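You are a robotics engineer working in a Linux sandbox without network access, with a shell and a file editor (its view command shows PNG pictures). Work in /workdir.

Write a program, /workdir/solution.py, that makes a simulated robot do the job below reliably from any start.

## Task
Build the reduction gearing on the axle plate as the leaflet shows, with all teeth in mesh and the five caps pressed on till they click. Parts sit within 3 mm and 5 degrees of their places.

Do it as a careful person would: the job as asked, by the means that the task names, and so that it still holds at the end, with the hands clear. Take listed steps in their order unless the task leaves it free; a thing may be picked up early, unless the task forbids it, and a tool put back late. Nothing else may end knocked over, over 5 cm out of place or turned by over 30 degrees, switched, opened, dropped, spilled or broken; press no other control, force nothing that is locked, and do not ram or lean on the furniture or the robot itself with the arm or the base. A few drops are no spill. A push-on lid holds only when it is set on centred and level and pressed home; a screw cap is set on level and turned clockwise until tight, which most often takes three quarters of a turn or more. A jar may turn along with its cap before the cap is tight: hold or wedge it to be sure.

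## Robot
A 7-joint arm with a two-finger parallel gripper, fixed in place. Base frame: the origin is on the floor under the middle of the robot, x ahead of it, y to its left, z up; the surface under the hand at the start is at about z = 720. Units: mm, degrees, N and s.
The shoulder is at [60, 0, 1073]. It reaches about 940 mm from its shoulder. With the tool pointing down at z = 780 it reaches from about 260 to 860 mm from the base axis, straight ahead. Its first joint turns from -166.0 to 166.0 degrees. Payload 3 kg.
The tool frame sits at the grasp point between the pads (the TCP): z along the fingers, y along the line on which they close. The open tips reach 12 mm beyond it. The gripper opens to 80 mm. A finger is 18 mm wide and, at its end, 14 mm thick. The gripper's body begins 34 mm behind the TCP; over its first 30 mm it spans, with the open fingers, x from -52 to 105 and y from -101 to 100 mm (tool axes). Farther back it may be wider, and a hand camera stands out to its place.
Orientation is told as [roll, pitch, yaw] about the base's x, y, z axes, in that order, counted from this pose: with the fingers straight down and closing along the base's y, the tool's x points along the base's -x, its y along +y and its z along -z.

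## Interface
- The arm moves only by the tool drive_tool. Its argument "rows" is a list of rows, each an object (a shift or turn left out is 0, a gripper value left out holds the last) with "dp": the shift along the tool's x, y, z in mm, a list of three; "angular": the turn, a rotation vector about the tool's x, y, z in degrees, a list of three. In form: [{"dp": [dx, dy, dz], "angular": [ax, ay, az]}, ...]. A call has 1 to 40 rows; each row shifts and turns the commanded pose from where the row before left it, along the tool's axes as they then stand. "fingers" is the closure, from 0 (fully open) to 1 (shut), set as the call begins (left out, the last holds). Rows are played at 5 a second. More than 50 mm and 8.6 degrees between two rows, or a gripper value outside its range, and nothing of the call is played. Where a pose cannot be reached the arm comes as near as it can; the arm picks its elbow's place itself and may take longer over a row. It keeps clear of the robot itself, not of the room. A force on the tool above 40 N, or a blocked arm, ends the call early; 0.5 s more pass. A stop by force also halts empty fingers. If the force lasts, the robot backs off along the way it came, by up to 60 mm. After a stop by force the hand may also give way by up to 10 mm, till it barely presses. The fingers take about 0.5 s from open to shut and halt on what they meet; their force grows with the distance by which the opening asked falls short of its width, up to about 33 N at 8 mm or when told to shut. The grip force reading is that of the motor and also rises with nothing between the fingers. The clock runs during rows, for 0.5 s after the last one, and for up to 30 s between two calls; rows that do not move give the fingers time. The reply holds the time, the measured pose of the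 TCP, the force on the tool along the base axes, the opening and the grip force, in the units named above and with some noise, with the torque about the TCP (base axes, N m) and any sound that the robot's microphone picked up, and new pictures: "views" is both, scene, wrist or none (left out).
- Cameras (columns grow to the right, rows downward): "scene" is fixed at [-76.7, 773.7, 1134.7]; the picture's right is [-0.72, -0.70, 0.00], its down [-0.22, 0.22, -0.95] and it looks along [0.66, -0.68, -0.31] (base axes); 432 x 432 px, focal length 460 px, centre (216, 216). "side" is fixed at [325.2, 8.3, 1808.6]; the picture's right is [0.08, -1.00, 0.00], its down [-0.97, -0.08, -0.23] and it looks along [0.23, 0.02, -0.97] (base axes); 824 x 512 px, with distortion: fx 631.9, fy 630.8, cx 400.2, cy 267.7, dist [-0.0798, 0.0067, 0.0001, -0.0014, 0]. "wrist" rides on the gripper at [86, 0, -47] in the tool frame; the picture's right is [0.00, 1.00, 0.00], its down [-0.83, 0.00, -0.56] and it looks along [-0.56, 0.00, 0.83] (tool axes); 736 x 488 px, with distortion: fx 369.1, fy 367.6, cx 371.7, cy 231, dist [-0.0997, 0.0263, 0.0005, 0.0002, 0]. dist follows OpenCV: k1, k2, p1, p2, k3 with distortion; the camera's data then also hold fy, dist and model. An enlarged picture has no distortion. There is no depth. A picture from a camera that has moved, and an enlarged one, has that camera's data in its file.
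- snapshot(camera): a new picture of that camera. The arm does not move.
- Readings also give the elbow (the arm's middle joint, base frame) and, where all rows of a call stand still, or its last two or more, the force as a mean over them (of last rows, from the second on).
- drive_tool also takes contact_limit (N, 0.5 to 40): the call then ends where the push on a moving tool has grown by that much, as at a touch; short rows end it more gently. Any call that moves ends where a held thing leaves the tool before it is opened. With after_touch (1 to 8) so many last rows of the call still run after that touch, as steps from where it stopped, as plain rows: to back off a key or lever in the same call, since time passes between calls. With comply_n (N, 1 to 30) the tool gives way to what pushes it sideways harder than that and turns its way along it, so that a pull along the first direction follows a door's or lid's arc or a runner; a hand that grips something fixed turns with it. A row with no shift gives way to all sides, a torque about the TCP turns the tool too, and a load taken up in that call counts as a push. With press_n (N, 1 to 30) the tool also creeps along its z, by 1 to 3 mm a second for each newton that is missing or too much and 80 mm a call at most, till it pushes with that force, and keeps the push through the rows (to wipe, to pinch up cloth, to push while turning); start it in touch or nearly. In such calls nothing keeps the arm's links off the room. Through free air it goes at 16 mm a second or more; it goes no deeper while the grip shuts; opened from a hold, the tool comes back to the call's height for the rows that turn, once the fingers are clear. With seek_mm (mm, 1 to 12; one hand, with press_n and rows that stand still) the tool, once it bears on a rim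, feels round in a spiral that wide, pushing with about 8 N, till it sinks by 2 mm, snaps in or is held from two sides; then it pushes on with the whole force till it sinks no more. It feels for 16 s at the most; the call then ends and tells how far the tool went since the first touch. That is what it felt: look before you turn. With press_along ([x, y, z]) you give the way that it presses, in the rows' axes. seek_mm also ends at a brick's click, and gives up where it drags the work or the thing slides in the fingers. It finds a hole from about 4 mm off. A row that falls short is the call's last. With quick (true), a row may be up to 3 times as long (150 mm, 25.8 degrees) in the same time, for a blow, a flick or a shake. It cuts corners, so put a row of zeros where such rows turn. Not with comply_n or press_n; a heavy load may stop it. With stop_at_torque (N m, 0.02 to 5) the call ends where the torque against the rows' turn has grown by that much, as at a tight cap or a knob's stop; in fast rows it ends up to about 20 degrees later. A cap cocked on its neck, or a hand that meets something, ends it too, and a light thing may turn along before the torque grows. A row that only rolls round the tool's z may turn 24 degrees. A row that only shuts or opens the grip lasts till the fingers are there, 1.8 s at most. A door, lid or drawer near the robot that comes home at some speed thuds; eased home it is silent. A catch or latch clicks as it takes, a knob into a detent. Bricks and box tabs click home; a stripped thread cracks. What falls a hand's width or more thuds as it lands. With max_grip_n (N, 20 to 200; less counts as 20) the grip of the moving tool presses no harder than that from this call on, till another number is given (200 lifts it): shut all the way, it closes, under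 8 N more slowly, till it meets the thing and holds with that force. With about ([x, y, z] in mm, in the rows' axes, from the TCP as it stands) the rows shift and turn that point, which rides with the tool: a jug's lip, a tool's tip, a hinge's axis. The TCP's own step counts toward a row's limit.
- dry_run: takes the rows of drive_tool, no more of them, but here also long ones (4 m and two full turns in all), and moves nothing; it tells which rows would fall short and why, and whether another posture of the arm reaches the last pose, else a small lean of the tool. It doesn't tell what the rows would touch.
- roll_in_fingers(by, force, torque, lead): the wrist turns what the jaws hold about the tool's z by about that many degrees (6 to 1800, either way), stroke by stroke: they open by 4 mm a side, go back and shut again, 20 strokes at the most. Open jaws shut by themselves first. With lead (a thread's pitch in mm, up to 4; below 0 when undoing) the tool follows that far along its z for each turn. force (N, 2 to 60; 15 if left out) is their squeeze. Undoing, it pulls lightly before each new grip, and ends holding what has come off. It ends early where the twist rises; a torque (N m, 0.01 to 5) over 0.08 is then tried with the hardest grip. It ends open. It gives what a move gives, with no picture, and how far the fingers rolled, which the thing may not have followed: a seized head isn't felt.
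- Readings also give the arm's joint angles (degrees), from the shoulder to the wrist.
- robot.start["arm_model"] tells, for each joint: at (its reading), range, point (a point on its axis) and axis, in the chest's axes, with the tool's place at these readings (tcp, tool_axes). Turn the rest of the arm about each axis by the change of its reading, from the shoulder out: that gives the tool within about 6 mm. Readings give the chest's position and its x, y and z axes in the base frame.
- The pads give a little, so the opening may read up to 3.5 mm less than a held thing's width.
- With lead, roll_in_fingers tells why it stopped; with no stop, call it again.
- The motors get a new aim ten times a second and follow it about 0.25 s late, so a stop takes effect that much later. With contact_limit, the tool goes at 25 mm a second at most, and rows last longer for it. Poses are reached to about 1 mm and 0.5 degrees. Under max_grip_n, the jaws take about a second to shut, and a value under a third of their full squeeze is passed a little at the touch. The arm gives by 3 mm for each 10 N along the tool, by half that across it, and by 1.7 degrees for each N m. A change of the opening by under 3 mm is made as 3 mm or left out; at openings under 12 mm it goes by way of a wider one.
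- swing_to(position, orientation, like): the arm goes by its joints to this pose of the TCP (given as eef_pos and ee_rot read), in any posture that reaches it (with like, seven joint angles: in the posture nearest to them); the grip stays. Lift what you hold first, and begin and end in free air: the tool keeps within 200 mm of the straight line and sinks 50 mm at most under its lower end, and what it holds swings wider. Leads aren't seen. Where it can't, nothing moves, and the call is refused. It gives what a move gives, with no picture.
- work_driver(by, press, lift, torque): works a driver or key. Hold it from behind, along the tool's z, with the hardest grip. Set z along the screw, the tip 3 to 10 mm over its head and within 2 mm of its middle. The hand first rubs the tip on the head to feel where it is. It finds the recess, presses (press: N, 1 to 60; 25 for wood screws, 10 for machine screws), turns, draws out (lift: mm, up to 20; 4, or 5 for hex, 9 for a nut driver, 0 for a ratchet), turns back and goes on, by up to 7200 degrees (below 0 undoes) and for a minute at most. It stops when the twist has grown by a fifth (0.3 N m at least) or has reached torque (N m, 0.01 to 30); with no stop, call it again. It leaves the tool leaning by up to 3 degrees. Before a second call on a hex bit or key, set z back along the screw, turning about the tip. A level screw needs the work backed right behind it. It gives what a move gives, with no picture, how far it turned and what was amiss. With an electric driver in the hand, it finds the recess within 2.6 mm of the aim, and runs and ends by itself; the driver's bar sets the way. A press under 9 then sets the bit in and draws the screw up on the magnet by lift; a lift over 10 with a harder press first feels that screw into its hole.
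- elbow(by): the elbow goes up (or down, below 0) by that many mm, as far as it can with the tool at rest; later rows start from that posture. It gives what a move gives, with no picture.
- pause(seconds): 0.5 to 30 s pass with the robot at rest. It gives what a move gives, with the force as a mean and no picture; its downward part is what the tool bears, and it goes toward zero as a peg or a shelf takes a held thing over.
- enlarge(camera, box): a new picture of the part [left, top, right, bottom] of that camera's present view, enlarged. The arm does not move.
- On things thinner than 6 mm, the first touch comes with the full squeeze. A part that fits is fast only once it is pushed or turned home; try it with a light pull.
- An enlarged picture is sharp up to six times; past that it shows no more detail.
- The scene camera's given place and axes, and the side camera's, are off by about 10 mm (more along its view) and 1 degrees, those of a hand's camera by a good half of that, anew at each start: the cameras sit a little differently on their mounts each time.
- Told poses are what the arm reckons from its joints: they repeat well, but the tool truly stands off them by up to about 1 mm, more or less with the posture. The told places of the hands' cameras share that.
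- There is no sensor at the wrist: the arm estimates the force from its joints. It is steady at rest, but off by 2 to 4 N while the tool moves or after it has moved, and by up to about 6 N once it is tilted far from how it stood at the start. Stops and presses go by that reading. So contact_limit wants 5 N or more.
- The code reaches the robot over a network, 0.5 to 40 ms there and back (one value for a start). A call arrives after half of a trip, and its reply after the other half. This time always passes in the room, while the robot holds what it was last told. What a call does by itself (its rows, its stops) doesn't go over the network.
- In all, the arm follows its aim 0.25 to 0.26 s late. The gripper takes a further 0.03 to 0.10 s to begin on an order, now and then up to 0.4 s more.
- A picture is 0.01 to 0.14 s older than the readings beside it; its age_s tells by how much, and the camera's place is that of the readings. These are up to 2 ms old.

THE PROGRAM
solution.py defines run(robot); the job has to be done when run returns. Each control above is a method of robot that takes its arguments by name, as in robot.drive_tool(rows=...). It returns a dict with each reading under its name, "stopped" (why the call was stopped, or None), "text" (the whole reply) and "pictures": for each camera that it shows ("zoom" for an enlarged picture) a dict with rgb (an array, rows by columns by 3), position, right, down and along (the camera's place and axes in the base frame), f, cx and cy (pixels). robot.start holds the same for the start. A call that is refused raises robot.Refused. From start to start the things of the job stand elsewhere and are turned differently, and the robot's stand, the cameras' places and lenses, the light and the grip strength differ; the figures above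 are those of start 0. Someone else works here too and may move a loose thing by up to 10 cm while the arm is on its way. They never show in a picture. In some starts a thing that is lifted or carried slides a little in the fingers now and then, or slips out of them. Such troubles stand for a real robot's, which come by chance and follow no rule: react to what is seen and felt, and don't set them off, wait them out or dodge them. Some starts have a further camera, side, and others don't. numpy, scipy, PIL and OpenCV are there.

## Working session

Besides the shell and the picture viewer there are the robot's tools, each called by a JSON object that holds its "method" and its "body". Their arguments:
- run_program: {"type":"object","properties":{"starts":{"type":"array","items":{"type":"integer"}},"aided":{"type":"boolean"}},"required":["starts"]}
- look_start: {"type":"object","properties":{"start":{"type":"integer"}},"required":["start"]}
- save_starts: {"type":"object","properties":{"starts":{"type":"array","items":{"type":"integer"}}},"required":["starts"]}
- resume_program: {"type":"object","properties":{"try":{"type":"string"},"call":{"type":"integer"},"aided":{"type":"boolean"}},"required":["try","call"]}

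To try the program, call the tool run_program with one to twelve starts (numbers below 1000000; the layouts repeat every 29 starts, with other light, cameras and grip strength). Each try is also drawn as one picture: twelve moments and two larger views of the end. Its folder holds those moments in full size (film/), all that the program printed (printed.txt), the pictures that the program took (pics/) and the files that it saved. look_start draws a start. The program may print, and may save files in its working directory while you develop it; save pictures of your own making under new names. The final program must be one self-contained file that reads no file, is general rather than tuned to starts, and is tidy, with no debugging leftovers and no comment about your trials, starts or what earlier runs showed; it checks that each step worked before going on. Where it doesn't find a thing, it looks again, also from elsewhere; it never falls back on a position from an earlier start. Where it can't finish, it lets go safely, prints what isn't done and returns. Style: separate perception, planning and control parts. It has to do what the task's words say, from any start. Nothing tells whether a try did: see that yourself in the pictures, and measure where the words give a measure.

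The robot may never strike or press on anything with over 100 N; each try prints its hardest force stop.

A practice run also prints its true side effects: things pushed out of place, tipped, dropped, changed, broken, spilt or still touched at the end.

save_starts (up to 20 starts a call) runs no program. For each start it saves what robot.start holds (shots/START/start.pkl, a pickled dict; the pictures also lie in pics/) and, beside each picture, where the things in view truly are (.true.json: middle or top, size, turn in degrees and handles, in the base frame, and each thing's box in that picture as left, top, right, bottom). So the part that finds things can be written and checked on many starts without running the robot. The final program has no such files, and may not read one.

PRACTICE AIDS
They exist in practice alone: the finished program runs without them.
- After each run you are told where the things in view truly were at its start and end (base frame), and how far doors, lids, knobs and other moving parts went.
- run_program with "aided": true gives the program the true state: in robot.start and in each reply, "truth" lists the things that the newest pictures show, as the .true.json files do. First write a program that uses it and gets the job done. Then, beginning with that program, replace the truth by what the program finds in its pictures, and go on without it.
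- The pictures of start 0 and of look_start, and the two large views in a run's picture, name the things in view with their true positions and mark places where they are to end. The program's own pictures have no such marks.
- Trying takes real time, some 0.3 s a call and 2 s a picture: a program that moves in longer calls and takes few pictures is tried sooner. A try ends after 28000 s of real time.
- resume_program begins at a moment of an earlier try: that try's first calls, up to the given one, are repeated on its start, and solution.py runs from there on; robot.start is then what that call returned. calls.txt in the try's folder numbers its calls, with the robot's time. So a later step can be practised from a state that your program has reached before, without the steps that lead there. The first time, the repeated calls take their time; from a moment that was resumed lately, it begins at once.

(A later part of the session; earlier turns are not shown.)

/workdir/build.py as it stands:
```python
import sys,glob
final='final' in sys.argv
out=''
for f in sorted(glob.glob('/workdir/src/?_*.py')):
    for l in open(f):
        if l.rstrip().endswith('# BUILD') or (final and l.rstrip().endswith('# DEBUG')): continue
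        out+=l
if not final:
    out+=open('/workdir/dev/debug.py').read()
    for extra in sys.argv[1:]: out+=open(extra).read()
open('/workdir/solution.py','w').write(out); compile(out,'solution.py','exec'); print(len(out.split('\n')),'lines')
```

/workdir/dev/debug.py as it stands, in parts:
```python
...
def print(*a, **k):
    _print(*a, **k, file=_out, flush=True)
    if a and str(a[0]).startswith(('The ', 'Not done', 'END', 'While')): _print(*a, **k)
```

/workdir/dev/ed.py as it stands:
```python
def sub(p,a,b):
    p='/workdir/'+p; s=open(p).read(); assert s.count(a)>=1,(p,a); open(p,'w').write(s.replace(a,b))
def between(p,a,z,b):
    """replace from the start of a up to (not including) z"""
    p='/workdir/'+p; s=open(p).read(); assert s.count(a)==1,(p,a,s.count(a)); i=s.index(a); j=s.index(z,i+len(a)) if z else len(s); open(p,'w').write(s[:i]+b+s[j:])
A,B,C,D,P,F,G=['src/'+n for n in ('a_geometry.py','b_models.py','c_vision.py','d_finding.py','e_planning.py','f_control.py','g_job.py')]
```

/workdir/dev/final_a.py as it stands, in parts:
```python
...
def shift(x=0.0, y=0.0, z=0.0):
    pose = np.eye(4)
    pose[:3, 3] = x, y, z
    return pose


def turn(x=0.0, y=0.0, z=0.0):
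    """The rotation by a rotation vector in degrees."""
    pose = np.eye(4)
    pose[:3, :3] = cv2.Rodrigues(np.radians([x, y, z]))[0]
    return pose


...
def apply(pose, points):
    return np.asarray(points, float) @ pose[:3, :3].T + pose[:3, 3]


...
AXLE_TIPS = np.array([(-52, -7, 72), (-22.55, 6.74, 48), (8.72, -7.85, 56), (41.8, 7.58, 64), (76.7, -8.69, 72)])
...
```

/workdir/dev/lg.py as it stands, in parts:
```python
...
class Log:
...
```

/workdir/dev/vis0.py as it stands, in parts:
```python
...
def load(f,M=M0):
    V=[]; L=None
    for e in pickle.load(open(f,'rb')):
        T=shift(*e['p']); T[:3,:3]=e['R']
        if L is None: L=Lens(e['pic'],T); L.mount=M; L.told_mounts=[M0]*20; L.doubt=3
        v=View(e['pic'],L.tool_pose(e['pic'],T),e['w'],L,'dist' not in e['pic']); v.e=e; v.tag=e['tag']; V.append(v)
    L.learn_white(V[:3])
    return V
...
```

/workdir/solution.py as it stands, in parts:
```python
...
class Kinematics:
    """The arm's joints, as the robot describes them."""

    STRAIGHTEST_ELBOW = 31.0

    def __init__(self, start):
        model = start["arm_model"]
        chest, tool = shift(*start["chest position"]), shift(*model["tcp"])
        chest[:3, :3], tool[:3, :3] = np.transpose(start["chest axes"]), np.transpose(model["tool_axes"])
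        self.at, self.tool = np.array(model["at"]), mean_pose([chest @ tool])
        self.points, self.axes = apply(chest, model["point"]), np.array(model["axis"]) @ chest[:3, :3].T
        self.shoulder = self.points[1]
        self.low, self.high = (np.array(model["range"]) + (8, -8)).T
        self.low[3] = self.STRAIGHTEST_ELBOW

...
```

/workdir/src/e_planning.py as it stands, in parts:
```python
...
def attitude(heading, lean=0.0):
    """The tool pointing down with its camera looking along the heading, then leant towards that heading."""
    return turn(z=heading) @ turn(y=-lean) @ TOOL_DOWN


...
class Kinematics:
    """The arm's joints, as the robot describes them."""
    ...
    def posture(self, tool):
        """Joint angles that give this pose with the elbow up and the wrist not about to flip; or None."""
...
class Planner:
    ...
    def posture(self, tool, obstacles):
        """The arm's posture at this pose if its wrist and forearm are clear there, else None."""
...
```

{"method": "run_program", "body": {"starts": [15,16,17,18,19,20,21,22,23,24]}}

```text
start 15: the program ran to its end; ended at 1334 s after 734 calls; force stops 0; side effects: none; picture: runs/039_start15/film.png
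truly, at the start (base frame, mm): axle plate middle [442.0, 11.0, 756.0], turned 101.0 degrees; short spacer middle [555.0, 34.0, 725.0], turned 23.0 degrees; short spacer middle [588.0, 349.0, 731.0], turned -105.0 degrees; medium spacer middle [587.0, 146.0, 729.0], turned 170.0 degrees; long spacer middle [578.0, -34.0, 733.0], turned -87.0 degrees; extra long spacer middle [455.0, 273.0, 737.0], turned 42.0 degrees; hand crank middle [748.0, 347.0, 749.0], turned -140.0 degrees; red gear middle [661.0, -287.0, 727.0], turned 125.0 degrees; yellow gear middle [728.0, 105.0, 727.0], turned -173.0 degrees; green gear middle [687.0, -370.0, 727.0], turned 159.0 degrees; blue gear middle [509.0, -283.0, 727.0], turned -171.0 degrees; axle cap middle [637.0, 104.0, 727.0], turned -168.0 degrees; axle cap middle [737.0, -152.0, 727.0], turned -62.0 degrees; axle cap middle [648.0, 43.0, 727.0], turned -107.0 degrees; axle cap middle [740.0, -112.0, 727.0], turned -151.0 degrees; axle cap middle [625.0, -130.0, 727.0], turned -104.0 degrees
truly, at the end (base frame, mm): axle plate middle [442.0, 11.0, 756.0], turned 101.0 degrees; short spacer middle [459.0, -38.0, 738.0], turned 104.0 degrees; short spacer middle [440.0, -12.0, 738.0], turned -23.0 degrees; medium spacer middle [448.0, 22.0, 742.0], turned -121.0 degrees; long spacer middle [426.0, 51.0, 746.0], turned 0.0 degrees; extra long spacer middle [436.0, 88.0, 750.0], turned 92.0 degrees; hand crank middle [461.0, -51.0, 772.0], turned 100.0 degrees; red gear middle [440.0, -12.0, 750.0], turned -120.0 degrees; yellow gear middle [448.0, 22.0, 758.0], turned -87.0 degrees; green gear middle [426.0, 51.0, 766.0], turned -90.0 degrees; blue gear middle [435.0, 88.0, 774.0], turned -62.0 degrees; axle cap middle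 [440.0, -12.0, 766.0], turned -92.0 degrees; axle cap middle [435.0, 88.0, 790.0], turned 36.0 degrees; axle cap middle [448.0, 21.0, 774.0], turned -26.0 degrees; axle cap middle [426.0, 51.0, 782.0], turned -80.0 degrees; axle cap middle [459.0, -38.0, 790.0], turned -7.0 degrees

start 16: the program ran to its end; ended at 1588 s after 929 calls; force stops 0; side effects: none; picture: runs/039_start16/film.png
truly, at the start (base frame, mm): axle plate middle [490.0, 161.0, 756.0], turned 175.0 degrees; short spacer middle [697.0, 340.0, 725.0], turned -175.0 degrees; short spacer middle [748.0, 457.0, 725.0], turned 129.0 degrees; medium spacer middle [670.0, 175.0, 729.0], turned 14.0 degrees; long spacer middle [557.0, 336.0, 739.0], turned 9.0 degrees; extra long spacer middle [674.0, 92.0, 737.0], turned 98.0 degrees; hand crank middle [474.0, 295.0, 749.0], turned -6.0 degrees; red gear middle [490.0, -47.0, 727.0], turned -123.0 degrees; yellow gear middle [740.0, 164.0, 727.0], turned 164.0 degrees; green gear middle [422.0, -241.0, 727.0], turned 155.0 degrees; blue gear middle [589.0, -24.0, 727.0], turned -66.0 degrees; axle cap middle [443.0, 38.0, 727.0], turned -147.0 degrees; axle cap middle [766.0, 102.0, 727.0], turned 46.0 degrees; axle cap middle [640.0, 136.0, 727.0], turned -169.0 degrees; axle cap middle [586.0, -226.0, 727.0], turned -7.0 degrees; axle cap middle [776.0, -210.0, 727.0], turned 107.0 degrees
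truly, at the end (base frame, mm): axle plate middle [490.0, 161.0, 756.0], turned 175.0 degrees; short spacer middle [543.0, 163.0, 738.0], turned 132.0 degrees; short spacer middle [513.0, 152.0, 738.0], turned -18.0 degrees; medium spacer middle [483.0, 170.0, 742.0], turned 153.0 degrees; long spacer middle [448.0, 158.0, 746.0], turned -55.0 degrees; extra long spacer middle [415.0, 176.0, 750.0], turned 62.0 degrees; hand crank middle [556.0, 162.0, 772.0], turned 175.0 degrees; red gear middle [512.0, 152.0, 750.0], turned -136.0 degrees; yellow gear middle [482.0, 170.0, 758.0], turned 134.0 degrees; green gear middle [448.0, 157.0, 766.0], turned 166.0 degrees; blue gear middle [415.0, 177.0, 774.0], turned -86.0 degrees; axle cap middle [543.0, 163.0, 790.0], turned 177.0 degrees; axle cap middle [448.0, 157.0, 782.0], turned 19.0 degrees; axle cap middle [482.0, 169.0, 774.0], turned 155.0 degrees; axle cap middle [512.0, 152.0, 766.0], turned -14.0 degrees; axle cap middle [415.0, 177.0, 790.0], turned 76.0 degrees
The hand crank for axle 1: it has shifted in the fingers; looking again.
The axle cap for axle 5: it has shifted in the fingers; looking again.

start 17: the program ran to its end; ended at 1577 s after 894 calls; force stops 0; side effects: none; picture: runs/039_start17/film.png
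truly, at the start (base frame, mm): axle plate middle [485.0, 319.0, 756.0], turned 1.0 degrees; short spacer middle [500.0, 155.0, 725.0], turned 78.0 degrees; short spacer middle [548.0, 678.0, 725.0], turned -138.0 degrees; medium spacer middle [661.0, 252.0, 729.0], turned -141.0 degrees; long spacer middle [666.0, 400.0, 733.0], turned 26.0 degrees; extra long spacer middle [758.0, 407.0, 737.0], turned -115.0 degrees; hand crank middle [519.0, 511.0, 755.0], turned -90.0 degrees; red gear middle [585.0, -146.0, 727.0], turned -25.0 degrees; yellow gear middle [734.0, 55.0, 727.0], turned 167.0 degrees; green gear middle [625.0, 173.0, 727.0], turned -180.0 degrees; blue gear middle [634.0, 23.0, 727.0], turned -44.0 degrees; axle cap middle [559.0, -33.0, 727.0], turned 112.0 degrees; axle cap middle [677.0, 118.0, 727.0], turned -50.0 degrees; axle cap middle [616.0, 223.0, 727.0], turned 98.0 degrees; axle cap middle [504.0, -102.0, 727.0], turned 41.0 degrees; axle cap middle [797.0, -131.0, 727.0], turned 175.0 degrees
truly, at the end (base frame, mm): axle plate middle [485.0, 319.0, 756.0], turned 1.0 degrees; short spacer middle [433.0, 311.0, 738.0], turned 37.0 degrees; short spacer middle [463.0, 326.0, 738.0], turned -102.0 degrees; medium spacer middle [494.0, 311.0, 742.0], turned 177.0 degrees; long spacer middle [527.0, 327.0, 746.0], turned -21.0 degrees; extra long spacer middle [562.0, 311.0, 750.0], turned -167.0 degrees; hand crank middle [421.0, 311.0, 772.0], turned 2.0 degrees; red gear middle [463.0, 325.0, 750.0], turned 157.0 degrees; yellow gear middle [494.0, 311.0, 758.0], turned 131.0 degrees; green gear middle [527.0, 327.0, 766.0], turned 130.0 degrees; blue gear middle [562.0, 311.0, 774.0], turned -74.0 degrees; axle cap middle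 [463.0, 325.0, 766.0], turned 101.0 degrees; axle cap middle [527.0, 327.0, 782.0], turned -81.0 degrees; axle cap middle [494.0, 311.0, 774.0], turned 33.0 degrees; axle cap middle [434.0, 311.0, 790.0], turned 35.0 degrees; axle cap middle [562.0, 311.0, 790.0], turned 167.0 degrees

start 18: the program ran to its end; ended at 1142 s after 678 calls; force stops 0; side effects: none; picture: runs/039_start18/film.png
truly, at the start (base frame, mm): axle plate middle [634.0, 117.0, 756.0], turned 163.0 degrees; short spacer middle [413.0, 297.0, 725.0], turned -138.0 degrees; short spacer middle [645.0, 488.0, 725.0], turned -1.0 degrees; medium spacer middle [518.0, 421.0, 729.0], turned -104.0 degrees; long spacer middle [505.0, 286.0, 733.0], turned 25.0 degrees; extra long spacer middle [734.0, 228.0, 737.0], turned -146.0 degrees; hand crank middle [700.0, 485.0, 749.0], turned 15.0 degrees; red gear middle [530.0, -14.0, 727.0], turned -175.0 degrees; yellow gear middle [401.0, 167.0, 727.0], turned -102.0 degrees; green gear middle [801.0, -197.0, 727.0], turned -168.0 degrees; blue gear middle [443.0, -91.0, 727.0], turned -3.0 degrees; axle cap middle [517.0, -306.0, 727.0], turned 121.0 degrees; axle cap middle [656.0, -45.0, 727.0], turned 77.0 degrees; axle cap middle [563.0, -253.0, 727.0], turned -112.0 degrees; axle cap middle [448.0, 24.0, 727.0], turned -158.0 degrees; axle cap middle [690.0, -88.0, 727.0], turned 59.0 degrees
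truly, at the end (base frame, mm): axle plate middle [634.0, 117.0, 756.0], turned 163.0 degrees; short spacer middle [686.0, 109.0, 738.0], turned 142.0 degrees; short spacer middle [654.0, 104.0, 738.0], turned 38.0 degrees; medium spacer middle [628.0, 127.0, 742.0], turned 7.0 degrees; long spacer middle [592.0, 122.0, 746.0], turned -38.0 degrees; extra long spacer middle [563.0, 148.0, 750.0], turned 154.0 degrees; hand crank middle [698.0, 105.0, 772.0], turned 164.0 degrees; red gear middle [654.0, 104.0, 750.0], turned 140.0 degrees; yellow gear middle [628.0, 127.0, 758.0], turned -149.0 degrees; green gear middle [592.0, 122.0, 766.0], turned -176.0 degrees; blue gear middle [563.0, 147.0, 774.0], turned -28.0 degrees; axle cap middle [654.0, 104.0, 766.0], turned 115.0 degrees; axle cap middle [592.0, 122.0, 782.0], turned 41.0 degrees; axle cap middle [628.0, 127.0, 774.0], turned -120.0 degrees; axle cap middle [686.0, 109.0, 790.0], turned 166.0 degrees; axle cap middle [563.0, 147.0, 790.0], turned 29.0 degrees

start 19: the program ran to its end; ended at 1245 s after 725 calls; force stops 0; side effects: none; picture: runs/039_start19/film.png
truly, at the start (base frame, mm): axle plate middle [623.0, -8.0, 756.0], turned -85.0 degrees; short spacer middle [467.0, 96.0, 725.0], turned -103.0 degrees; short spacer middle [474.0, -18.0, 725.0], turned 52.0 degrees; medium spacer middle [847.0, 295.0, 729.0], turned -124.0 degrees; long spacer middle [797.0, 27.0, 733.0], turned -43.0 degrees; extra long spacer middle [598.0, 175.0, 737.0], turned -155.0 degrees; hand crank middle [784.0, 160.0, 749.0], turned 112.0 degrees; red gear middle [740.0, 28.0, 727.0], turned -180.0 degrees; yellow gear middle [779.0, -58.0, 727.0], turned -16.0 degrees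; green gear middle [406.0, -184.0, 727.0], turned 150.0 degrees; blue gear middle [717.0, -363.0, 727.0], turned -151.0 degrees; axle cap middle [501.0, -267.0, 727.0], turned 163.0 degrees; axle cap middle [872.0, -248.0, 727.0], turned -8.0 degrees; axle cap middle [714.0, -172.0, 727.0], turned -177.0 degrees; axle cap middle [637.0, -245.0, 727.0], turned -175.0 degrees; axle cap middle [625.0, -372.0, 727.0], turned 98.0 degrees
truly, at the end (base frame, mm): axle plate middle [623.0, -8.0, 756.0], turned -85.0 degrees; short spacer middle [627.0, 16.0, 738.0], turned 144.0 degrees; short spacer middle [611.0, 44.0, 738.0], turned 127.0 degrees; medium spacer middle [616.0, -17.0, 742.0], turned -143.0 degrees; long spacer middle [635.0, -49.0, 746.0], turned 29.0 degrees; extra long spacer middle [622.0, -84.0, 750.0], turned -106.0 degrees; hand crank middle [610.0, 56.0, 772.0], turned -85.0 degrees; red gear middle [628.0, 16.0, 750.0], turned -89.0 degrees; yellow gear middle [616.0, -17.0, 758.0], turned 51.0 degrees; green gear middle [635.0, -48.0, 766.0], turned -107.0 degrees; blue gear middle [622.0, -84.0, 774.0], turned -34.0 degrees; axle cap middle [611.0, 44.0, 790.0], turned -92.0 degrees; axle cap middle [622.0, -85.0, 790.0], turned 106.0 degrees; axle cap middle [634.0, -48.0, 782.0], turned -83.0 degrees; axle cap middle [627.0, 16.0, 766.0], turned -71.0 degrees; axle cap middle [616.0, -17.0, 774.0], turned -149.0 degrees

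start 20: the program ran to its end; ended at 3127 s after 2231 calls; force stops 0; side effects: none; picture: runs/039_start20/film.png
truly, at the start (base frame, mm): axle plate middle [458.0, 50.0, 756.0], turned -178.0 degrees; short spacer middle [682.0, 121.0, 725.0], turned 124.0 degrees; short spacer middle [631.0, 212.0, 725.0], turned -94.0 degrees; medium spacer middle [581.0, 206.0, 729.0], turned 129.0 degrees; long spacer middle [612.0, 43.0, 733.0], turned 125.0 degrees; extra long spacer middle [422.0, 408.0, 737.0], turned -10.0 degrees; hand crank middle [758.0, 201.0, 749.0], turned 129.0 degrees; red gear middle [545.0, -141.0, 727.0], turned -64.0 degrees; yellow gear middle [623.0, -45.0, 727.0], turned -89.0 degrees; green gear middle [701.0, -367.0, 727.0], turned -2.0 degrees; blue gear middle [749.0, -42.0, 727.0], turned -148.0 degrees; axle cap middle [463.0, 142.0, 727.0], turned -114.0 degrees; axle cap middle [534.0, -238.0, 727.0], turned 6.0 degrees; axle cap middle [477.0, -63.0, 727.0], turned 50.0 degrees; axle cap middle [519.0, 143.0, 727.0], turned 20.0 degrees; axle cap middle [662.0, 11.0, 727.0], turned 67.0 degrees
truly, at the end (base frame, mm): axle plate middle [458.0, 50.0, 756.0], turned -178.0 degrees; short spacer middle [481.0, 43.0, 738.0], turned -101.0 degrees; short spacer middle [510.0, 58.0, 738.0], turned -142.0 degrees; medium spacer middle [449.0, 58.0, 742.0], turned -89.0 degrees; long spacer middle [416.0, 41.0, 746.0], turned 103.0 degrees; extra long spacer middle [453.0, 392.0, 737.0], turned -23.0 degrees; hand crank middle [758.0, 201.0, 749.0], turned 129.0 degrees; red gear middle [545.0, -141.0, 727.0], turned -64.0 degrees; yellow gear middle [623.0, -45.0, 727.0], turned -89.0 degrees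; green gear middle [701.0, -367.0, 727.0], turned -2.0 degrees; blue gear middle [749.0, -42.0, 727.0], turned -148.0 degrees; axle cap middle [463.0, 142.0, 727.0], turned -114.0 degrees; axle cap middle [534.0, -238.0, 727.0], turned 6.0 degrees; axle cap middle [477.0, -63.0, 727.0], turned 50.0 degrees; axle cap middle [519.0, 143.0, 727.0], turned 20.0 degrees; axle cap middle [662.0, 11.0, 727.0], turned 67.0 degrees
The short spacer for axle 2: it has shifted in the fingers; looking again.
The extra long spacer for axle 5: the hand has no room at the axle; looking again.
The extra long spacer for axle 5: the hand has no room at the axle; looking again.
The extra long spacer for axle 5: the hand has no room at the axle; looking again.
The extra long spacer for axle 5: the hand has no room at the axle; looking again.
The extra long spacer for axle 5: the hand has no room at the axle; looking again.
The extra long spacer for axle 5: the hand has no room at the axle; looking again.
The extra long spacer for axle 5: the hand has no room at the axle; looking again.
The extra long spacer for axle 5: the hand has no room at the axle; looking again.
The extra long spacer for axle 5: the hand has no room at the axle; looking again.
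The extra long spacer for axle 5: the hand has no room at the axle; looking again.
The extra long spacer for axle 5: the hand has no room at the axle; looking again.
The extra long spacer for axle 5: the hand has no room at the axle; looking again.
The extra long spacer for axle 5: the hand has no room at the axle; looking again.
The extra long spacer for axle 5: the hand has no room at the axle; looking again.
The extra long spacer for axle 5: the hand has no room at the axle; looking again.
The extra long spacer for axle 5: the hand has no room at the axle; looking again.
The extra long spacer for axle 5: the hand has no room at the axle; looking again.
The extra long spacer for axle 5: the hand has no room at the axle; looking again.
Not done: the extra long spacer on axle 5.
Not done: the red gear on axle 2.
Not done: the yellow gear on axle 3.
Not done: the green gear on axle 4.
Not done: the blue gear on axle 5.
Not done: the hand crank on axle 1.
Not done: the axle cap on axle 1.
Not done: the axle cap on axle 2.
Not done: the axle cap on axle 3.
Not done: the axle cap on axle 4.
Not done: the axle cap on axle 5.

start 21: the program ran to its end; ended at 1420 s after 831 calls; force stops 0; side effects: none; picture: runs/039_start21/film.png
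truly, at the start (base frame, mm): axle plate middle [630.0, 180.0, 756.0], turned -177.0 degrees; short spacer middle [658.0, 267.0, 729.0], turned -153.0 degrees; short spacer middle [584.0, 578.0, 725.0], turned -135.0 degrees; medium spacer middle [806.0, 233.0, 729.0], turned -118.0 degrees; long spacer middle [819.0, 184.0, 733.0], turned -49.0 degrees; extra long spacer middle [827.0, 295.0, 737.0], turned 62.0 degrees; hand crank middle [578.0, 435.0, 749.0], turned 172.0 degrees; red gear middle [568.0, -74.0, 727.0], turned -176.0 degrees; yellow gear middle [413.0, 136.0, 727.0], turned -164.0 degrees; green gear middle [828.0, -134.0, 727.0], turned -154.0 degrees; blue gear middle [729.0, -2.0, 727.0], turned -129.0 degrees; axle cap middle [589.0, 86.0, 727.0], turned 24.0 degrees; axle cap middle [754.0, -148.0, 727.0], turned 52.0 degrees; axle cap middle [517.0, -200.0, 727.0], turned 166.0 degrees; axle cap middle [740.0, -220.0, 727.0], turned -157.0 degrees; axle cap middle [625.0, -103.0, 727.0], turned -50.0 degrees
truly, at the end (base frame, mm): axle plate middle [630.0, 180.0, 756.0], turned -177.0 degrees; short spacer middle [682.0, 190.0, 738.0], turned 26.0 degrees; short spacer middle [653.0, 175.0, 738.0], turned -21.0 degrees; medium spacer middle [621.0, 188.0, 742.0], turned 45.0 degrees; long spacer middle [589.0, 171.0, 746.0], turned -66.0 degrees; extra long spacer middle [553.0, 186.0, 750.0], turned 115.0 degrees; hand crank middle [694.0, 190.0, 772.0], turned -178.0 degrees; red gear middle [653.0, 175.0, 750.0], turned 160.0 degrees; yellow gear middle [621.0, 188.0, 758.0], turned 164.0 degrees; green gear middle [589.0, 171.0, 766.0], turned -169.0 degrees; blue gear middle [553.0, 186.0, 774.0], turned -128.0 degrees;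 axle cap middle [653.0, 175.0, 766.0], turned -33.0 degrees; axle cap middle [588.0, 171.0, 782.0], turned 50.0 degrees; axle cap middle [681.0, 190.0, 790.0], turned 171.0 degrees; axle cap middle [553.0, 185.0, 790.0], turned -159.0 degrees; axle cap middle [621.0, 188.0, 774.0], turned -56.0 degrees
The red gear for axle 2: it doesn't show where it was; looking again.

start 22: the program ran to its end; ended at 1367 s after 755 calls; force stops 0; side effects: none; picture: runs/039_start22/film.png
truly, at the start (base frame, mm): axle plate middle [547.0, 54.0, 756.0], turned 99.0 degrees; short spacer middle [668.0, 212.0, 725.0], turned -88.0 degrees; short spacer middle [780.0, 127.0, 725.0], turned -139.0 degrees; medium spacer middle [665.0, 27.0, 729.0], turned -154.0 degrees; long spacer middle [722.0, 177.0, 733.0], turned -72.0 degrees; extra long spacer middle [784.0, 209.0, 737.0], turned 173.0 degrees; hand crank middle [678.0, 334.0, 755.0], turned 21.0 degrees; red gear middle [750.0, -376.0, 727.0], turned -74.0 degrees; yellow gear middle [689.0, -242.0, 727.0], turned -12.0 degrees; green gear middle [707.0, -167.0, 727.0], turned 96.0 degrees; blue gear middle [842.0, -26.0, 727.0], turned -112.0 degrees; axle cap middle [791.0, -131.0, 727.0], turned 154.0 degrees; axle cap middle [633.0, -178.0, 727.0], turned -59.0 degrees; axle cap middle [834.0, 177.0, 727.0], turned -43.0 degrees; axle cap middle [864.0, -253.0, 727.0], turned -87.0 degrees; axle cap middle [837.0, -116.0, 727.0], turned 162.0 degrees
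truly, at the end (base frame, mm): axle plate middle [547.0, 54.0, 756.0], turned 99.0 degrees; short spacer middle [562.0, 4.0, 738.0], turned -41.0 degrees; short spacer middle [544.0, 31.0, 738.0], turned -69.0 degrees; medium spacer middle [554.0, 65.0, 742.0], turned -105.0 degrees; long spacer middle [533.0, 95.0, 746.0], turned -12.0 degrees; extra long spacer middle [544.0, 131.0, 750.0], turned -127.0 degrees; hand crank middle [564.0, -8.0, 772.0], turned 99.0 degrees; red gear middle [544.0, 31.0, 750.0], turned -140.0 degrees; yellow gear middle [554.0, 64.0, 758.0], turned 85.0 degrees; green gear middle [533.0, 95.0, 766.0], turned -149.0 degrees; blue gear middle [544.0, 132.0, 774.0], turned -37.0 degrees; axle cap middle [544.0, 31.0, 766.0], turned -130.0 degrees; axle cap middle [562.0, 4.0, 790.0], turned 43.0 degrees; axle cap middle [533.0, 95.0, 782.0], turned 4.0 degrees; axle cap middle [544.0, 132.0, 790.0], turned 85.0 degrees; axle cap middle [554.0, 64.0, 774.0], turned -109.0 degrees

start 23: the program ran to its end; ended at 1358 s after 818 calls; force stops 0; side effects: none; picture: runs/039_start23/film.png
truly, at the start (base frame, mm): axle plate middle [680.0, 153.0, 756.0], turned 176.0 degrees; short spacer middle [622.0, 26.0, 725.0], turned -59.0 degrees; short spacer middle [754.0, 353.0, 725.0], turned 146.0 degrees; medium spacer middle [764.0, 254.0, 729.0], turned 153.0 degrees; long spacer middle [531.0, 487.0, 733.0], turned 18.0 degrees; extra long spacer middle [420.0, 131.0, 737.0], turned -61.0 degrees; hand crank middle [516.0, 230.0, 749.0], turned -89.0 degrees; red gear middle [519.0, 45.0, 727.0], turned 95.0 degrees; yellow gear middle [517.0, 151.0, 727.0], turned 109.0 degrees; green gear middle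 [398.0, -134.0, 727.0], turned 74.0 degrees; blue gear middle [850.0, -188.0, 727.0], turned -44.0 degrees; axle cap middle [557.0, -37.0, 727.0], turned -91.0 degrees; axle cap middle [624.0, -62.0, 727.0], turned 4.0 degrees; axle cap middle [646.0, -196.0, 727.0], turned 41.0 degrees; axle cap middle [779.0, -40.0, 727.0], turned -111.0 degrees; axle cap middle [767.0, 31.0, 727.0], turned -87.0 degrees
truly, at the end (base frame, mm): axle plate middle [680.0, 153.0, 756.0], turned 176.0 degrees; short spacer middle [732.0, 156.0, 738.0], turned -82.0 degrees; short spacer middle [702.0, 145.0, 738.0], turned -60.0 degrees; medium spacer middle [672.0, 161.0, 742.0], turned -52.0 degrees; long spacer middle [637.0, 148.0, 746.0], turned -47.0 degrees; extra long spacer middle [604.0, 167.0, 750.0], turned -104.0 degrees; hand crank middle [745.0, 155.0, 772.0], turned 175.0 degrees; red gear middle [702.0, 144.0, 750.0], turned 81.0 degrees; yellow gear middle [672.0, 161.0, 758.0], turned 67.0 degrees; green gear middle [638.0, 148.0, 766.0], turned 66.0 degrees; blue gear middle [604.0, 166.0, 774.0], turned -24.0 degrees; axle cap middle [732.0, 156.0, 790.0], turned -116.0 degrees; axle cap middle [702.0, 144.0, 766.0], turned -13.0 degrees; axle cap middle [672.0, 161.0, 774.0], turned 32.0 degrees; axle cap middle [604.0, 166.0, 790.0], turned -119.0 degrees; axle cap middle [638.0, 148.0, 782.0], turned -112.0 degrees
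The axle cap for axle 1: it doesn't show where it was; looking again.

start 24: the program ran to its end; ended at 1461 s after 853 calls; force stops 0; side effects: none; picture: runs/039_start24/film.png
truly, at the start (base frame, mm): axle plate middle [634.0, 93.0, 756.0], turned -92.0 degrees; short spacer middle [751.0, -50.0, 725.0], turned 4.0 degrees; short spacer middle [766.0, 239.0, 725.0], turned 56.0 degrees; medium spacer middle [560.0, 236.0, 729.0], turned 23.0 degrees; long spacer middle [535.0, 442.0, 733.0], turned 76.0 degrees; extra long spacer middle [785.0, 344.0, 737.0], turned 15.0 degrees; hand crank middle [650.0, 488.0, 730.0], turned -176.0 degrees; red gear middle [778.0, -171.0, 727.0], turned 58.0 degrees; yellow gear middle [634.0, -266.0, 727.0], turned 38.0 degrees; green gear middle [579.0, -133.0, 727.0], turned 161.0 degrees; blue gear middle [487.0, 79.0, 727.0], turned -75.0 degrees; axle cap middle [799.0, 195.0, 727.0], turned 50.0 degrees; axle cap middle [789.0, -61.0, 727.0], turned -35.0 degrees; axle cap middle [802.0, 120.0, 727.0], turned 61.0 degrees; axle cap middle [750.0, 57.0, 727.0], turned 99.0 degrees; axle cap middle [792.0, -109.0, 727.0], turned 91.0 degrees
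truly, at the end (base frame, mm): axle plate middle [634.0, 93.0, 756.0], turned -92.0 degrees; short spacer middle [629.0, 145.0, 738.0], turned 63.0 degrees; short spacer middle [642.0, 115.0, 738.0], turned -37.0 degrees; medium spacer middle [626.0, 84.0, 742.0], turned 67.0 degrees; long spacer middle [640.0, 51.0, 746.0], turned 111.0 degrees; extra long spacer middle [623.0, 16.0, 750.0], turned 34.0 degrees; hand crank middle [630.0, 158.0, 772.0], turned -92.0 degrees; red gear middle [642.0, 115.0, 750.0], turned 137.0 degrees; yellow gear middle [626.0, 84.0, 758.0], turned 129.0 degrees; green gear middle [640.0, 51.0, 766.0], turned -113.0 degrees; blue gear middle [623.0, 17.0, 774.0], turned -16.0 degrees; axle cap middle [623.0, 17.0, 790.0], turned 117.0 degrees; axle cap middle [642.0, 115.0, 766.0], turned 38.0 degrees; axle cap middle [640.0, 51.0, 782.0], turned 137.0 degrees; axle cap middle [629.0, 145.0, 790.0], turned 161.0 degrees; axle cap middle [626.0, 84.0, 774.0], turned 169.0 degrees
The short spacer for axle 2: it doesn't show where it was; looking again.
```

```bash
cd /workdir && python - <<'E'
import sys; sys.path.insert(0,'/workdir/dev')
from lg import *
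L=Log('038_start246'); K=Kinematics(L.start)
print(L.start['arm_model']['range']); print(K.low,K.high, K.shoulder)
for z in (762,747,734):
  for x in (420,400,381,360,340,320,300):
    ok=[(h,K.posture(shift(x,56,z)@attitude(h))) for h in range(-180,180,20)]
    g=[(h,a) for h,a in ok if a is not None]
    print(z,x,[h for h,a in g], g[len(g)//2][1].round() if g else None)
E
ls shots; sed -n 205,236p src/e_planning.py
```

```text
[[-164.0, 164.0], [-99.0, 99.0], [-164.0, 164.0], [6.0, 174.0], [-164.0, 164.0], [-33.0, 179.0], [-209.0, 119.0]]
[-156.  -91. -156.   31. -156.  -25. -201.] [156.  91. 156. 166. 156. 171. 111.] [  60.1   -0.2 1072.8]
762 420 [-180, -160, -140, -120, -100, -80, -60, -40, -20, 0, 20, 40, 60, 80, 100, 120, 140, 160] [  9.  18.  -0. 159.  -0.   3.   9.]
762 400 [-180, -160, -140, -120, -100, -80, -60, -40, -20, 0, 20, 40, 60, 80, 100, 120, 140, 160] [  9.  17.  -0. 163.  -0.   1.   9.]
762 381 [-180, -160, -140, -120, -100, -80, -60, -40, -20, 0, 20, 40, 60, 80, 100, 120, 140, 160] [ 10.  16.  -0. 166.  -0.  -1.  10.]
762 360 [] None
762 340 [] None
762 320 [] None
762 300 [] None
747 420 [-180, -160, -140, -120, -100, -80, -60, -40, -20, 0, 20, 40, 60, 80, 100, 120, 140, 160] [  9.  21.  -0. 158.  -0.   0.   9.]
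747 400 [-180, -160, -140, -120, -100, -80, -60, -40, -20, 0, 20, 40, 60, 80, 100, 120, 140, 160] [  9.  20.  -0. 162.  -0.  -2.   9.]
747 381 [-180, -160, -140, -120, -100, -80, -60, -40, -20, 0, 20, 40, 60, 80, 100, 120, 140, 160] [ 10.  20.  -0. 165.   0.  -4.  10.]
747 360 [] None
747 340 [] None
747 320 [] None
747 300 [] None
734 420 [-180, -160, -140, -120, -100, -80, -60, -40, -20, 0, 20, 40, 60, 80, 100, 120, 140, 160] [  9.  24.  -0. 157.  -0.  -2.   9.]
734 400 [-180, -160, -140, -120, -100, -80, -60, -40, -20, 0, 20, 40, 60, 80, 100, 120, 140, 160] [  9.  23.  -0. 161.  -0.  -4.   9.]
734 381 [-180, -160, -140, -120, -100, -80, -60, -40, -20, 0, 20, 40, 60, 80, 100, 120, 140, 160] [ 10.  23.  -0. 164.   0.  -7.  10.]
734 360 [] None
734 340 [] None
734 320 [] None
734 300 [] None
0
1
10
11
12
13
14
2
3
4
5
6
7
8
9
        poses = [start, *(self.kinematics.forward(angles)[0] for angles in way[1:-1]), goal]
        lifts = ndimage.maximum_filter1d([max(0.0, self.lift_for_travel(pose, held)) for pose in poses], 3)
        return [raised(pose, lift) for pose, lift in zip(poses, lifts)] + [goal]

    def low_route(self, start, goal, postures, held):
        """Poses from over start to over goal that keep a held part just clear of all, so that it can't fall far."""
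        way = np.linspace(*postures, int(np.abs(postures[1] - postures[0]) @ (11, 6, 4, 4, 2, 2, 2) / 8) + 2)
        poses = [start, *(self.kinematics.forward(angles)[0] for angles in way[1:-1]), goal]
        hand = grown(np.vstack([hand_boxes([held.waist.width], 0), held.box]), CARRYING_GAP)
        obstacles, heights = thinned(self.world.obstacles(), 4.0), []
        for pose, angles in zip(poses, way):
            wrist = grown(self.kinematics.wrist(angles)[:, None], WRIST_ROOM)
            heights.append(pose[2, 3] + max(self.lift_over_all(pose, hand, obstacles),
                                            self.lift_over_all(np.eye(4), wrist, obstacles)))
        steps = np.arange(len(poses))
        heights = (heights - 10.0 * np.abs(steps - steps[:, None])).max(axis=1)
        route = [raised(pose, height - pose[2, 3]) for pose, height in zip(poses, heights)]
        return [along_way_out(start, heights[0] - start[2, 3]), *route[1:]]

    def survey_poses(self, offset):
        """Poses high over the table from which every place in reach shows at least twice."""
        poses = []
        for ring, (radius, lean) in enumerate(((340, -20), (500, -14), (600, 10))):
            azimuths = np.array([-42, -14, 14, 42]) + offset
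            for azimuth in azimuths[::-1] if ring % 2 == 0 else azimuths:
                poses.append(shift(*self.kinematics.shoulder[:2], TABLE_Z + 310) @ turn(z=azimuth)
                             @ shift(radius) @ attitude(-0.4 * azimuth, lean))
        return poses

    def look_pose(self, point, heading, lean, distance=180.0, aside=0.0):
        """The nearest pose at travelling height from which the camera looks at the point like this, or None."""
        for further in range(0, 140, 10):
```

View /workdir/runs/039_start20/film.png

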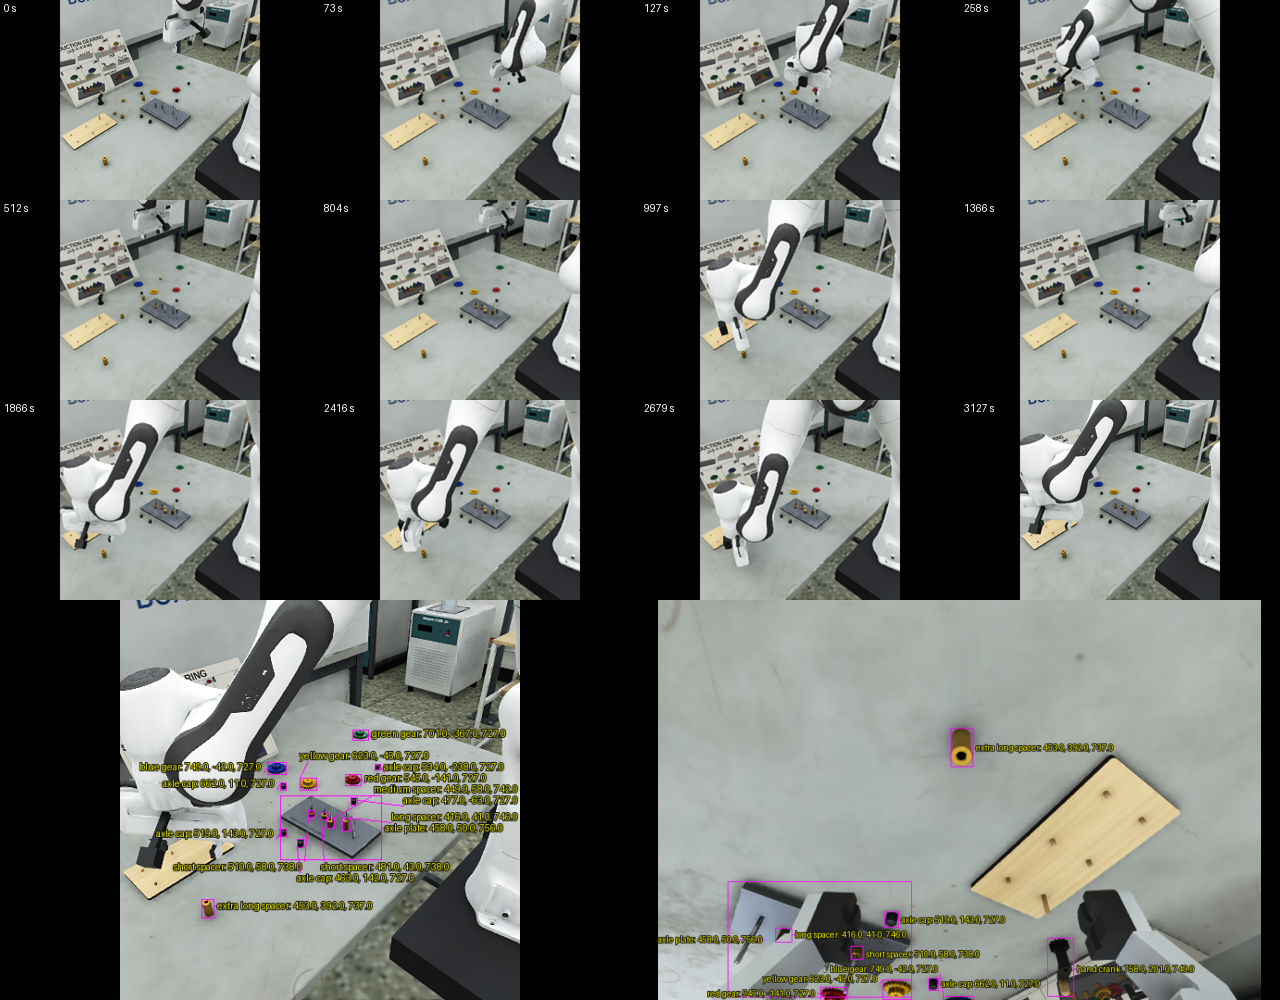

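{"method": "save_starts", "body": {"starts": [20]}}

```text
shots/20: start.pkl, pics/000_scene.true.json, pics/000_wrist.true.json, pics/000_side.true.json
```

{"method": "save_starts", "body": {"starts": [15,16,17,18,19,21,22,23,24,49,78,107]}}

```text
shots/15: start.pkl, pics/000_scene.true.json, pics/000_wrist.true.json, pics/000_side.true.json
shots/16: start.pkl, pics/000_scene.true.json, pics/000_wrist.true.json, pics/000_side.true.json
shots/17: start.pkl, pics/000_scene.true.json, pics/000_wrist.true.json, pics/000_side.true.json
shots/18: start.pkl, pics/000_scene.true.json, pics/000_wrist.true.json, pics/000_side.true.json
shots/19: start.pkl, pics/000_scene.true.json, pics/000_wrist.true.json, pics/000_side.true.json
shots/21: start.pkl, pics/000_scene.true.json, pics/000_wrist.true.json, pics/000_side.true.json
shots/22: start.pkl, pics/000_scene.true.json, pics/000_wrist.true.json, pics/000_side.true.json
shots/23: start.pkl, pics/000_scene.true.json, pics/000_wrist.true.json, pics/000_side.true.json
shots/24: start.pkl, pics/000_scene.true.json, pics/000_wrist.true.json, pics/000_side.true.json
shots/49: start.pkl, pics/000_scene.true.json, pics/000_wrist.true.json, pics/000_side.true.json
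shots/78: start.pkl, pics/000_scene.true.json, pics/000_wrist.true.json, pics/000_side.true.json
shots/107: start.pkl, pics/000_scene.true.json, pics/000_wrist.true.json, pics/000_side.true.json
```

```bash
cd /workdir && python - <<'E'
import sys,json; sys.path.insert(0,'/workdir/dev')
from lg import *
for s in list(range(25))+[49,78,107]:
    st=pickle.load(open(f'shots/{s}/start.pkl','rb')); K=Kinematics(st); K.high[3]=174
    T={}
    for f in glob.glob(f'shots/{s}/pics/*.true.json'):
        for t in json.load(open(f))['things']: T[(t['name'],tuple(t['centre']))]=t
    p=[t for t in T.values() if t['name']=='axle plate'][0]
    pose=shift(*p['centre'][:2],720)@turn(z=p['yaw'])
    tips=apply(pose,AXLE_TIPS); r=np.linalg.norm(tips[:,:2]-K.shoulder[:2],axis=1)
    el=[[K.posture(shift(*t[:2],z)@attitude(0)) for z in (760,850)] for t in (tips[r.argmin()],tips[r.argmax()])]
    print(s,K.shoulder.round(),p['centre'][:2],r.min().round(),r.max().round(),[[None if a is None else round(a[3]) for a in e] for e in el])
E
```

```text
0 [  60.    0. 1073.] [517.0, 14.0] 386.0 510.0 [[156, 159], [133, 136]]
1 [  60.   -0. 1073.] [680.0, 205.0] 603.0 721.0 [[113, 116], [81, 84]]
2 [  60.    0. 1073.] [605.0, 104.0] 540.0 565.0 [[127, 130], [122, 124]]
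3 [  60.    0. 1073.] [486.0, 275.0] 460.0 570.0 [[143, 145], [121, 123]]
4 [  60.   -0. 1073.] [654.0, 205.0] 599.0 643.0 [[114, 117], [104, 106]]
5 [  60.   -0. 1073.] [578.0, 128.0] 507.0 547.0 [[134, 136], [125, 128]]
6 [  60.   -0. 1073.] [602.0, 143.0] 543.0 572.0 [[126, 129], [120, 123]]
7 [  60.    0. 1073.] [649.0, 114.0] 583.0 611.0 [[118, 120], [111, 114]]
8 [  60.    0. 1073.] [604.0, 102.0] 533.0 565.0 [[128, 131], [122, 124]]
9 [  60.    0. 1073.] [638.0, 65.0] 571.0 591.0 [[121, 123], [116, 119]]
10 [  60.    0. 1073.] [501.0, 171.0] 417.0 520.0 [[150, 153], [131, 133]]
11 [  60.    0. 1073.] [458.0, 205.0] 397.0 518.0 [[154, 157], [131, 134]]
12 [  60.    0. 1073.] [590.0, 100.0] 522.0 551.0 [[131, 133], [125, 127]]
13 [  60.    0. 1073.] [573.0, -54.0] 468.0 593.0 [[141, 144], [116, 118]]
14 [  60.    0. 1073.] [600.0, -3.0] 532.0 549.0 [[129, 131], [125, 128]]
15 [  60.    0. 1073.] [442.0, 11.0] 370.0 400.0 [[158, 162], [153, 156]]
16 [  60.   -0. 1073.] [490.0, 161.0] 396.0 509.0 [[154, 157], [133, 136]]
17 [  60.   -0. 1073.] [485.0, 319.0] 486.0 591.0 [[138, 140], [116, 118]]
18 [  60.    0. 1073.] [634.0, 117.0] 524.0 635.0 [[130, 133], [106, 108]]
19 [  60.    0. 1073.] [623.0, -8.0] 553.0 576.0 [[124, 127], [119, 122]]
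20 [  60.    0. 1073.] [458.0, 50.0] 326.0 454.0 [[166, 169], [144, 146]]
21 [  60.   -0. 1073.] [630.0, 180.0] 527.0 650.0 [[130, 132], [102, 104]]
22 [  60.    0. 1073.] [547.0, 54.0] 482.0 502.0 [[138, 141], [135, 137]]
23 [  60.   -0. 1073.] [680.0, 153.0] 569.0 690.0 [[121, 123], [91, 93]]
24 [  60.    0. 1073.] [634.0, 93.0] 563.0 593.0 [[122, 125], [116, 118]]
49 [  60.    0. 1073.] [458.0, 50.0] 326.0 454.0 [[166, 169], [144, 146]]
78 [  60.   -0. 1073.] [458.0, 50.0] 326.0 453.0 [[166, 169], [144, 146]]
107 [  60.   -0. 1073.] [458.0, 50.0] 326.0 453.0 [[166, 169], [144, 146]]
```

```bash
cd /workdir && python - <<'E'
import sys; sys.path.insert(0,'dev')
from ed import *
sub(P,"    STRAIGHTEST_ELBOW = 31.0\n","    STRAIGHTEST_ELBOW = 31.0\n    JOINT_MARGINS = np.array([8, 8, 8, 1.5, 8, 8, 8])\n")
sub(P,'''(np.array(model["range"]) + (8, -8)).T''','''(model["range"] + np.outer(self.JOINT_MARGINS, (1, -1))).T''')
E
python build.py final && awk 'length>120' solution.py; python - <<'E'
import pickle,sys; sys.path.insert(0,'/workdir')
from solution import *
K=Kinematics(pickle.load(open('/workdir/shots/20/start.pkl','rb'))); print(K.low,K.high)
for x in (381,370,365,360): print(x,[ (lambda a: None if a is None else round(a[3],1))(K.posture(shift(x,56,z)@attitude(0))) for z in (760,850,880)])
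E
rm -rf __pycache__; md5sum solution.py
```

```text
2342 lines
[-156.  -91. -156.   31. -156.  -25. -201.] [156.   91.  156.  172.5 156.  171.  111. ]
381 [np.float64(165.6), np.float64(169.5), np.float64(169.5)]
370 [np.float64(167.3), np.float64(171.4), np.float64(171.4)]
365 [np.float64(168.1), np.float64(172.2), np.float64(172.3)]
360 [np.float64(168.9), None, None]
8991913f4db53d91f451238da77e8a48  solution.py
```

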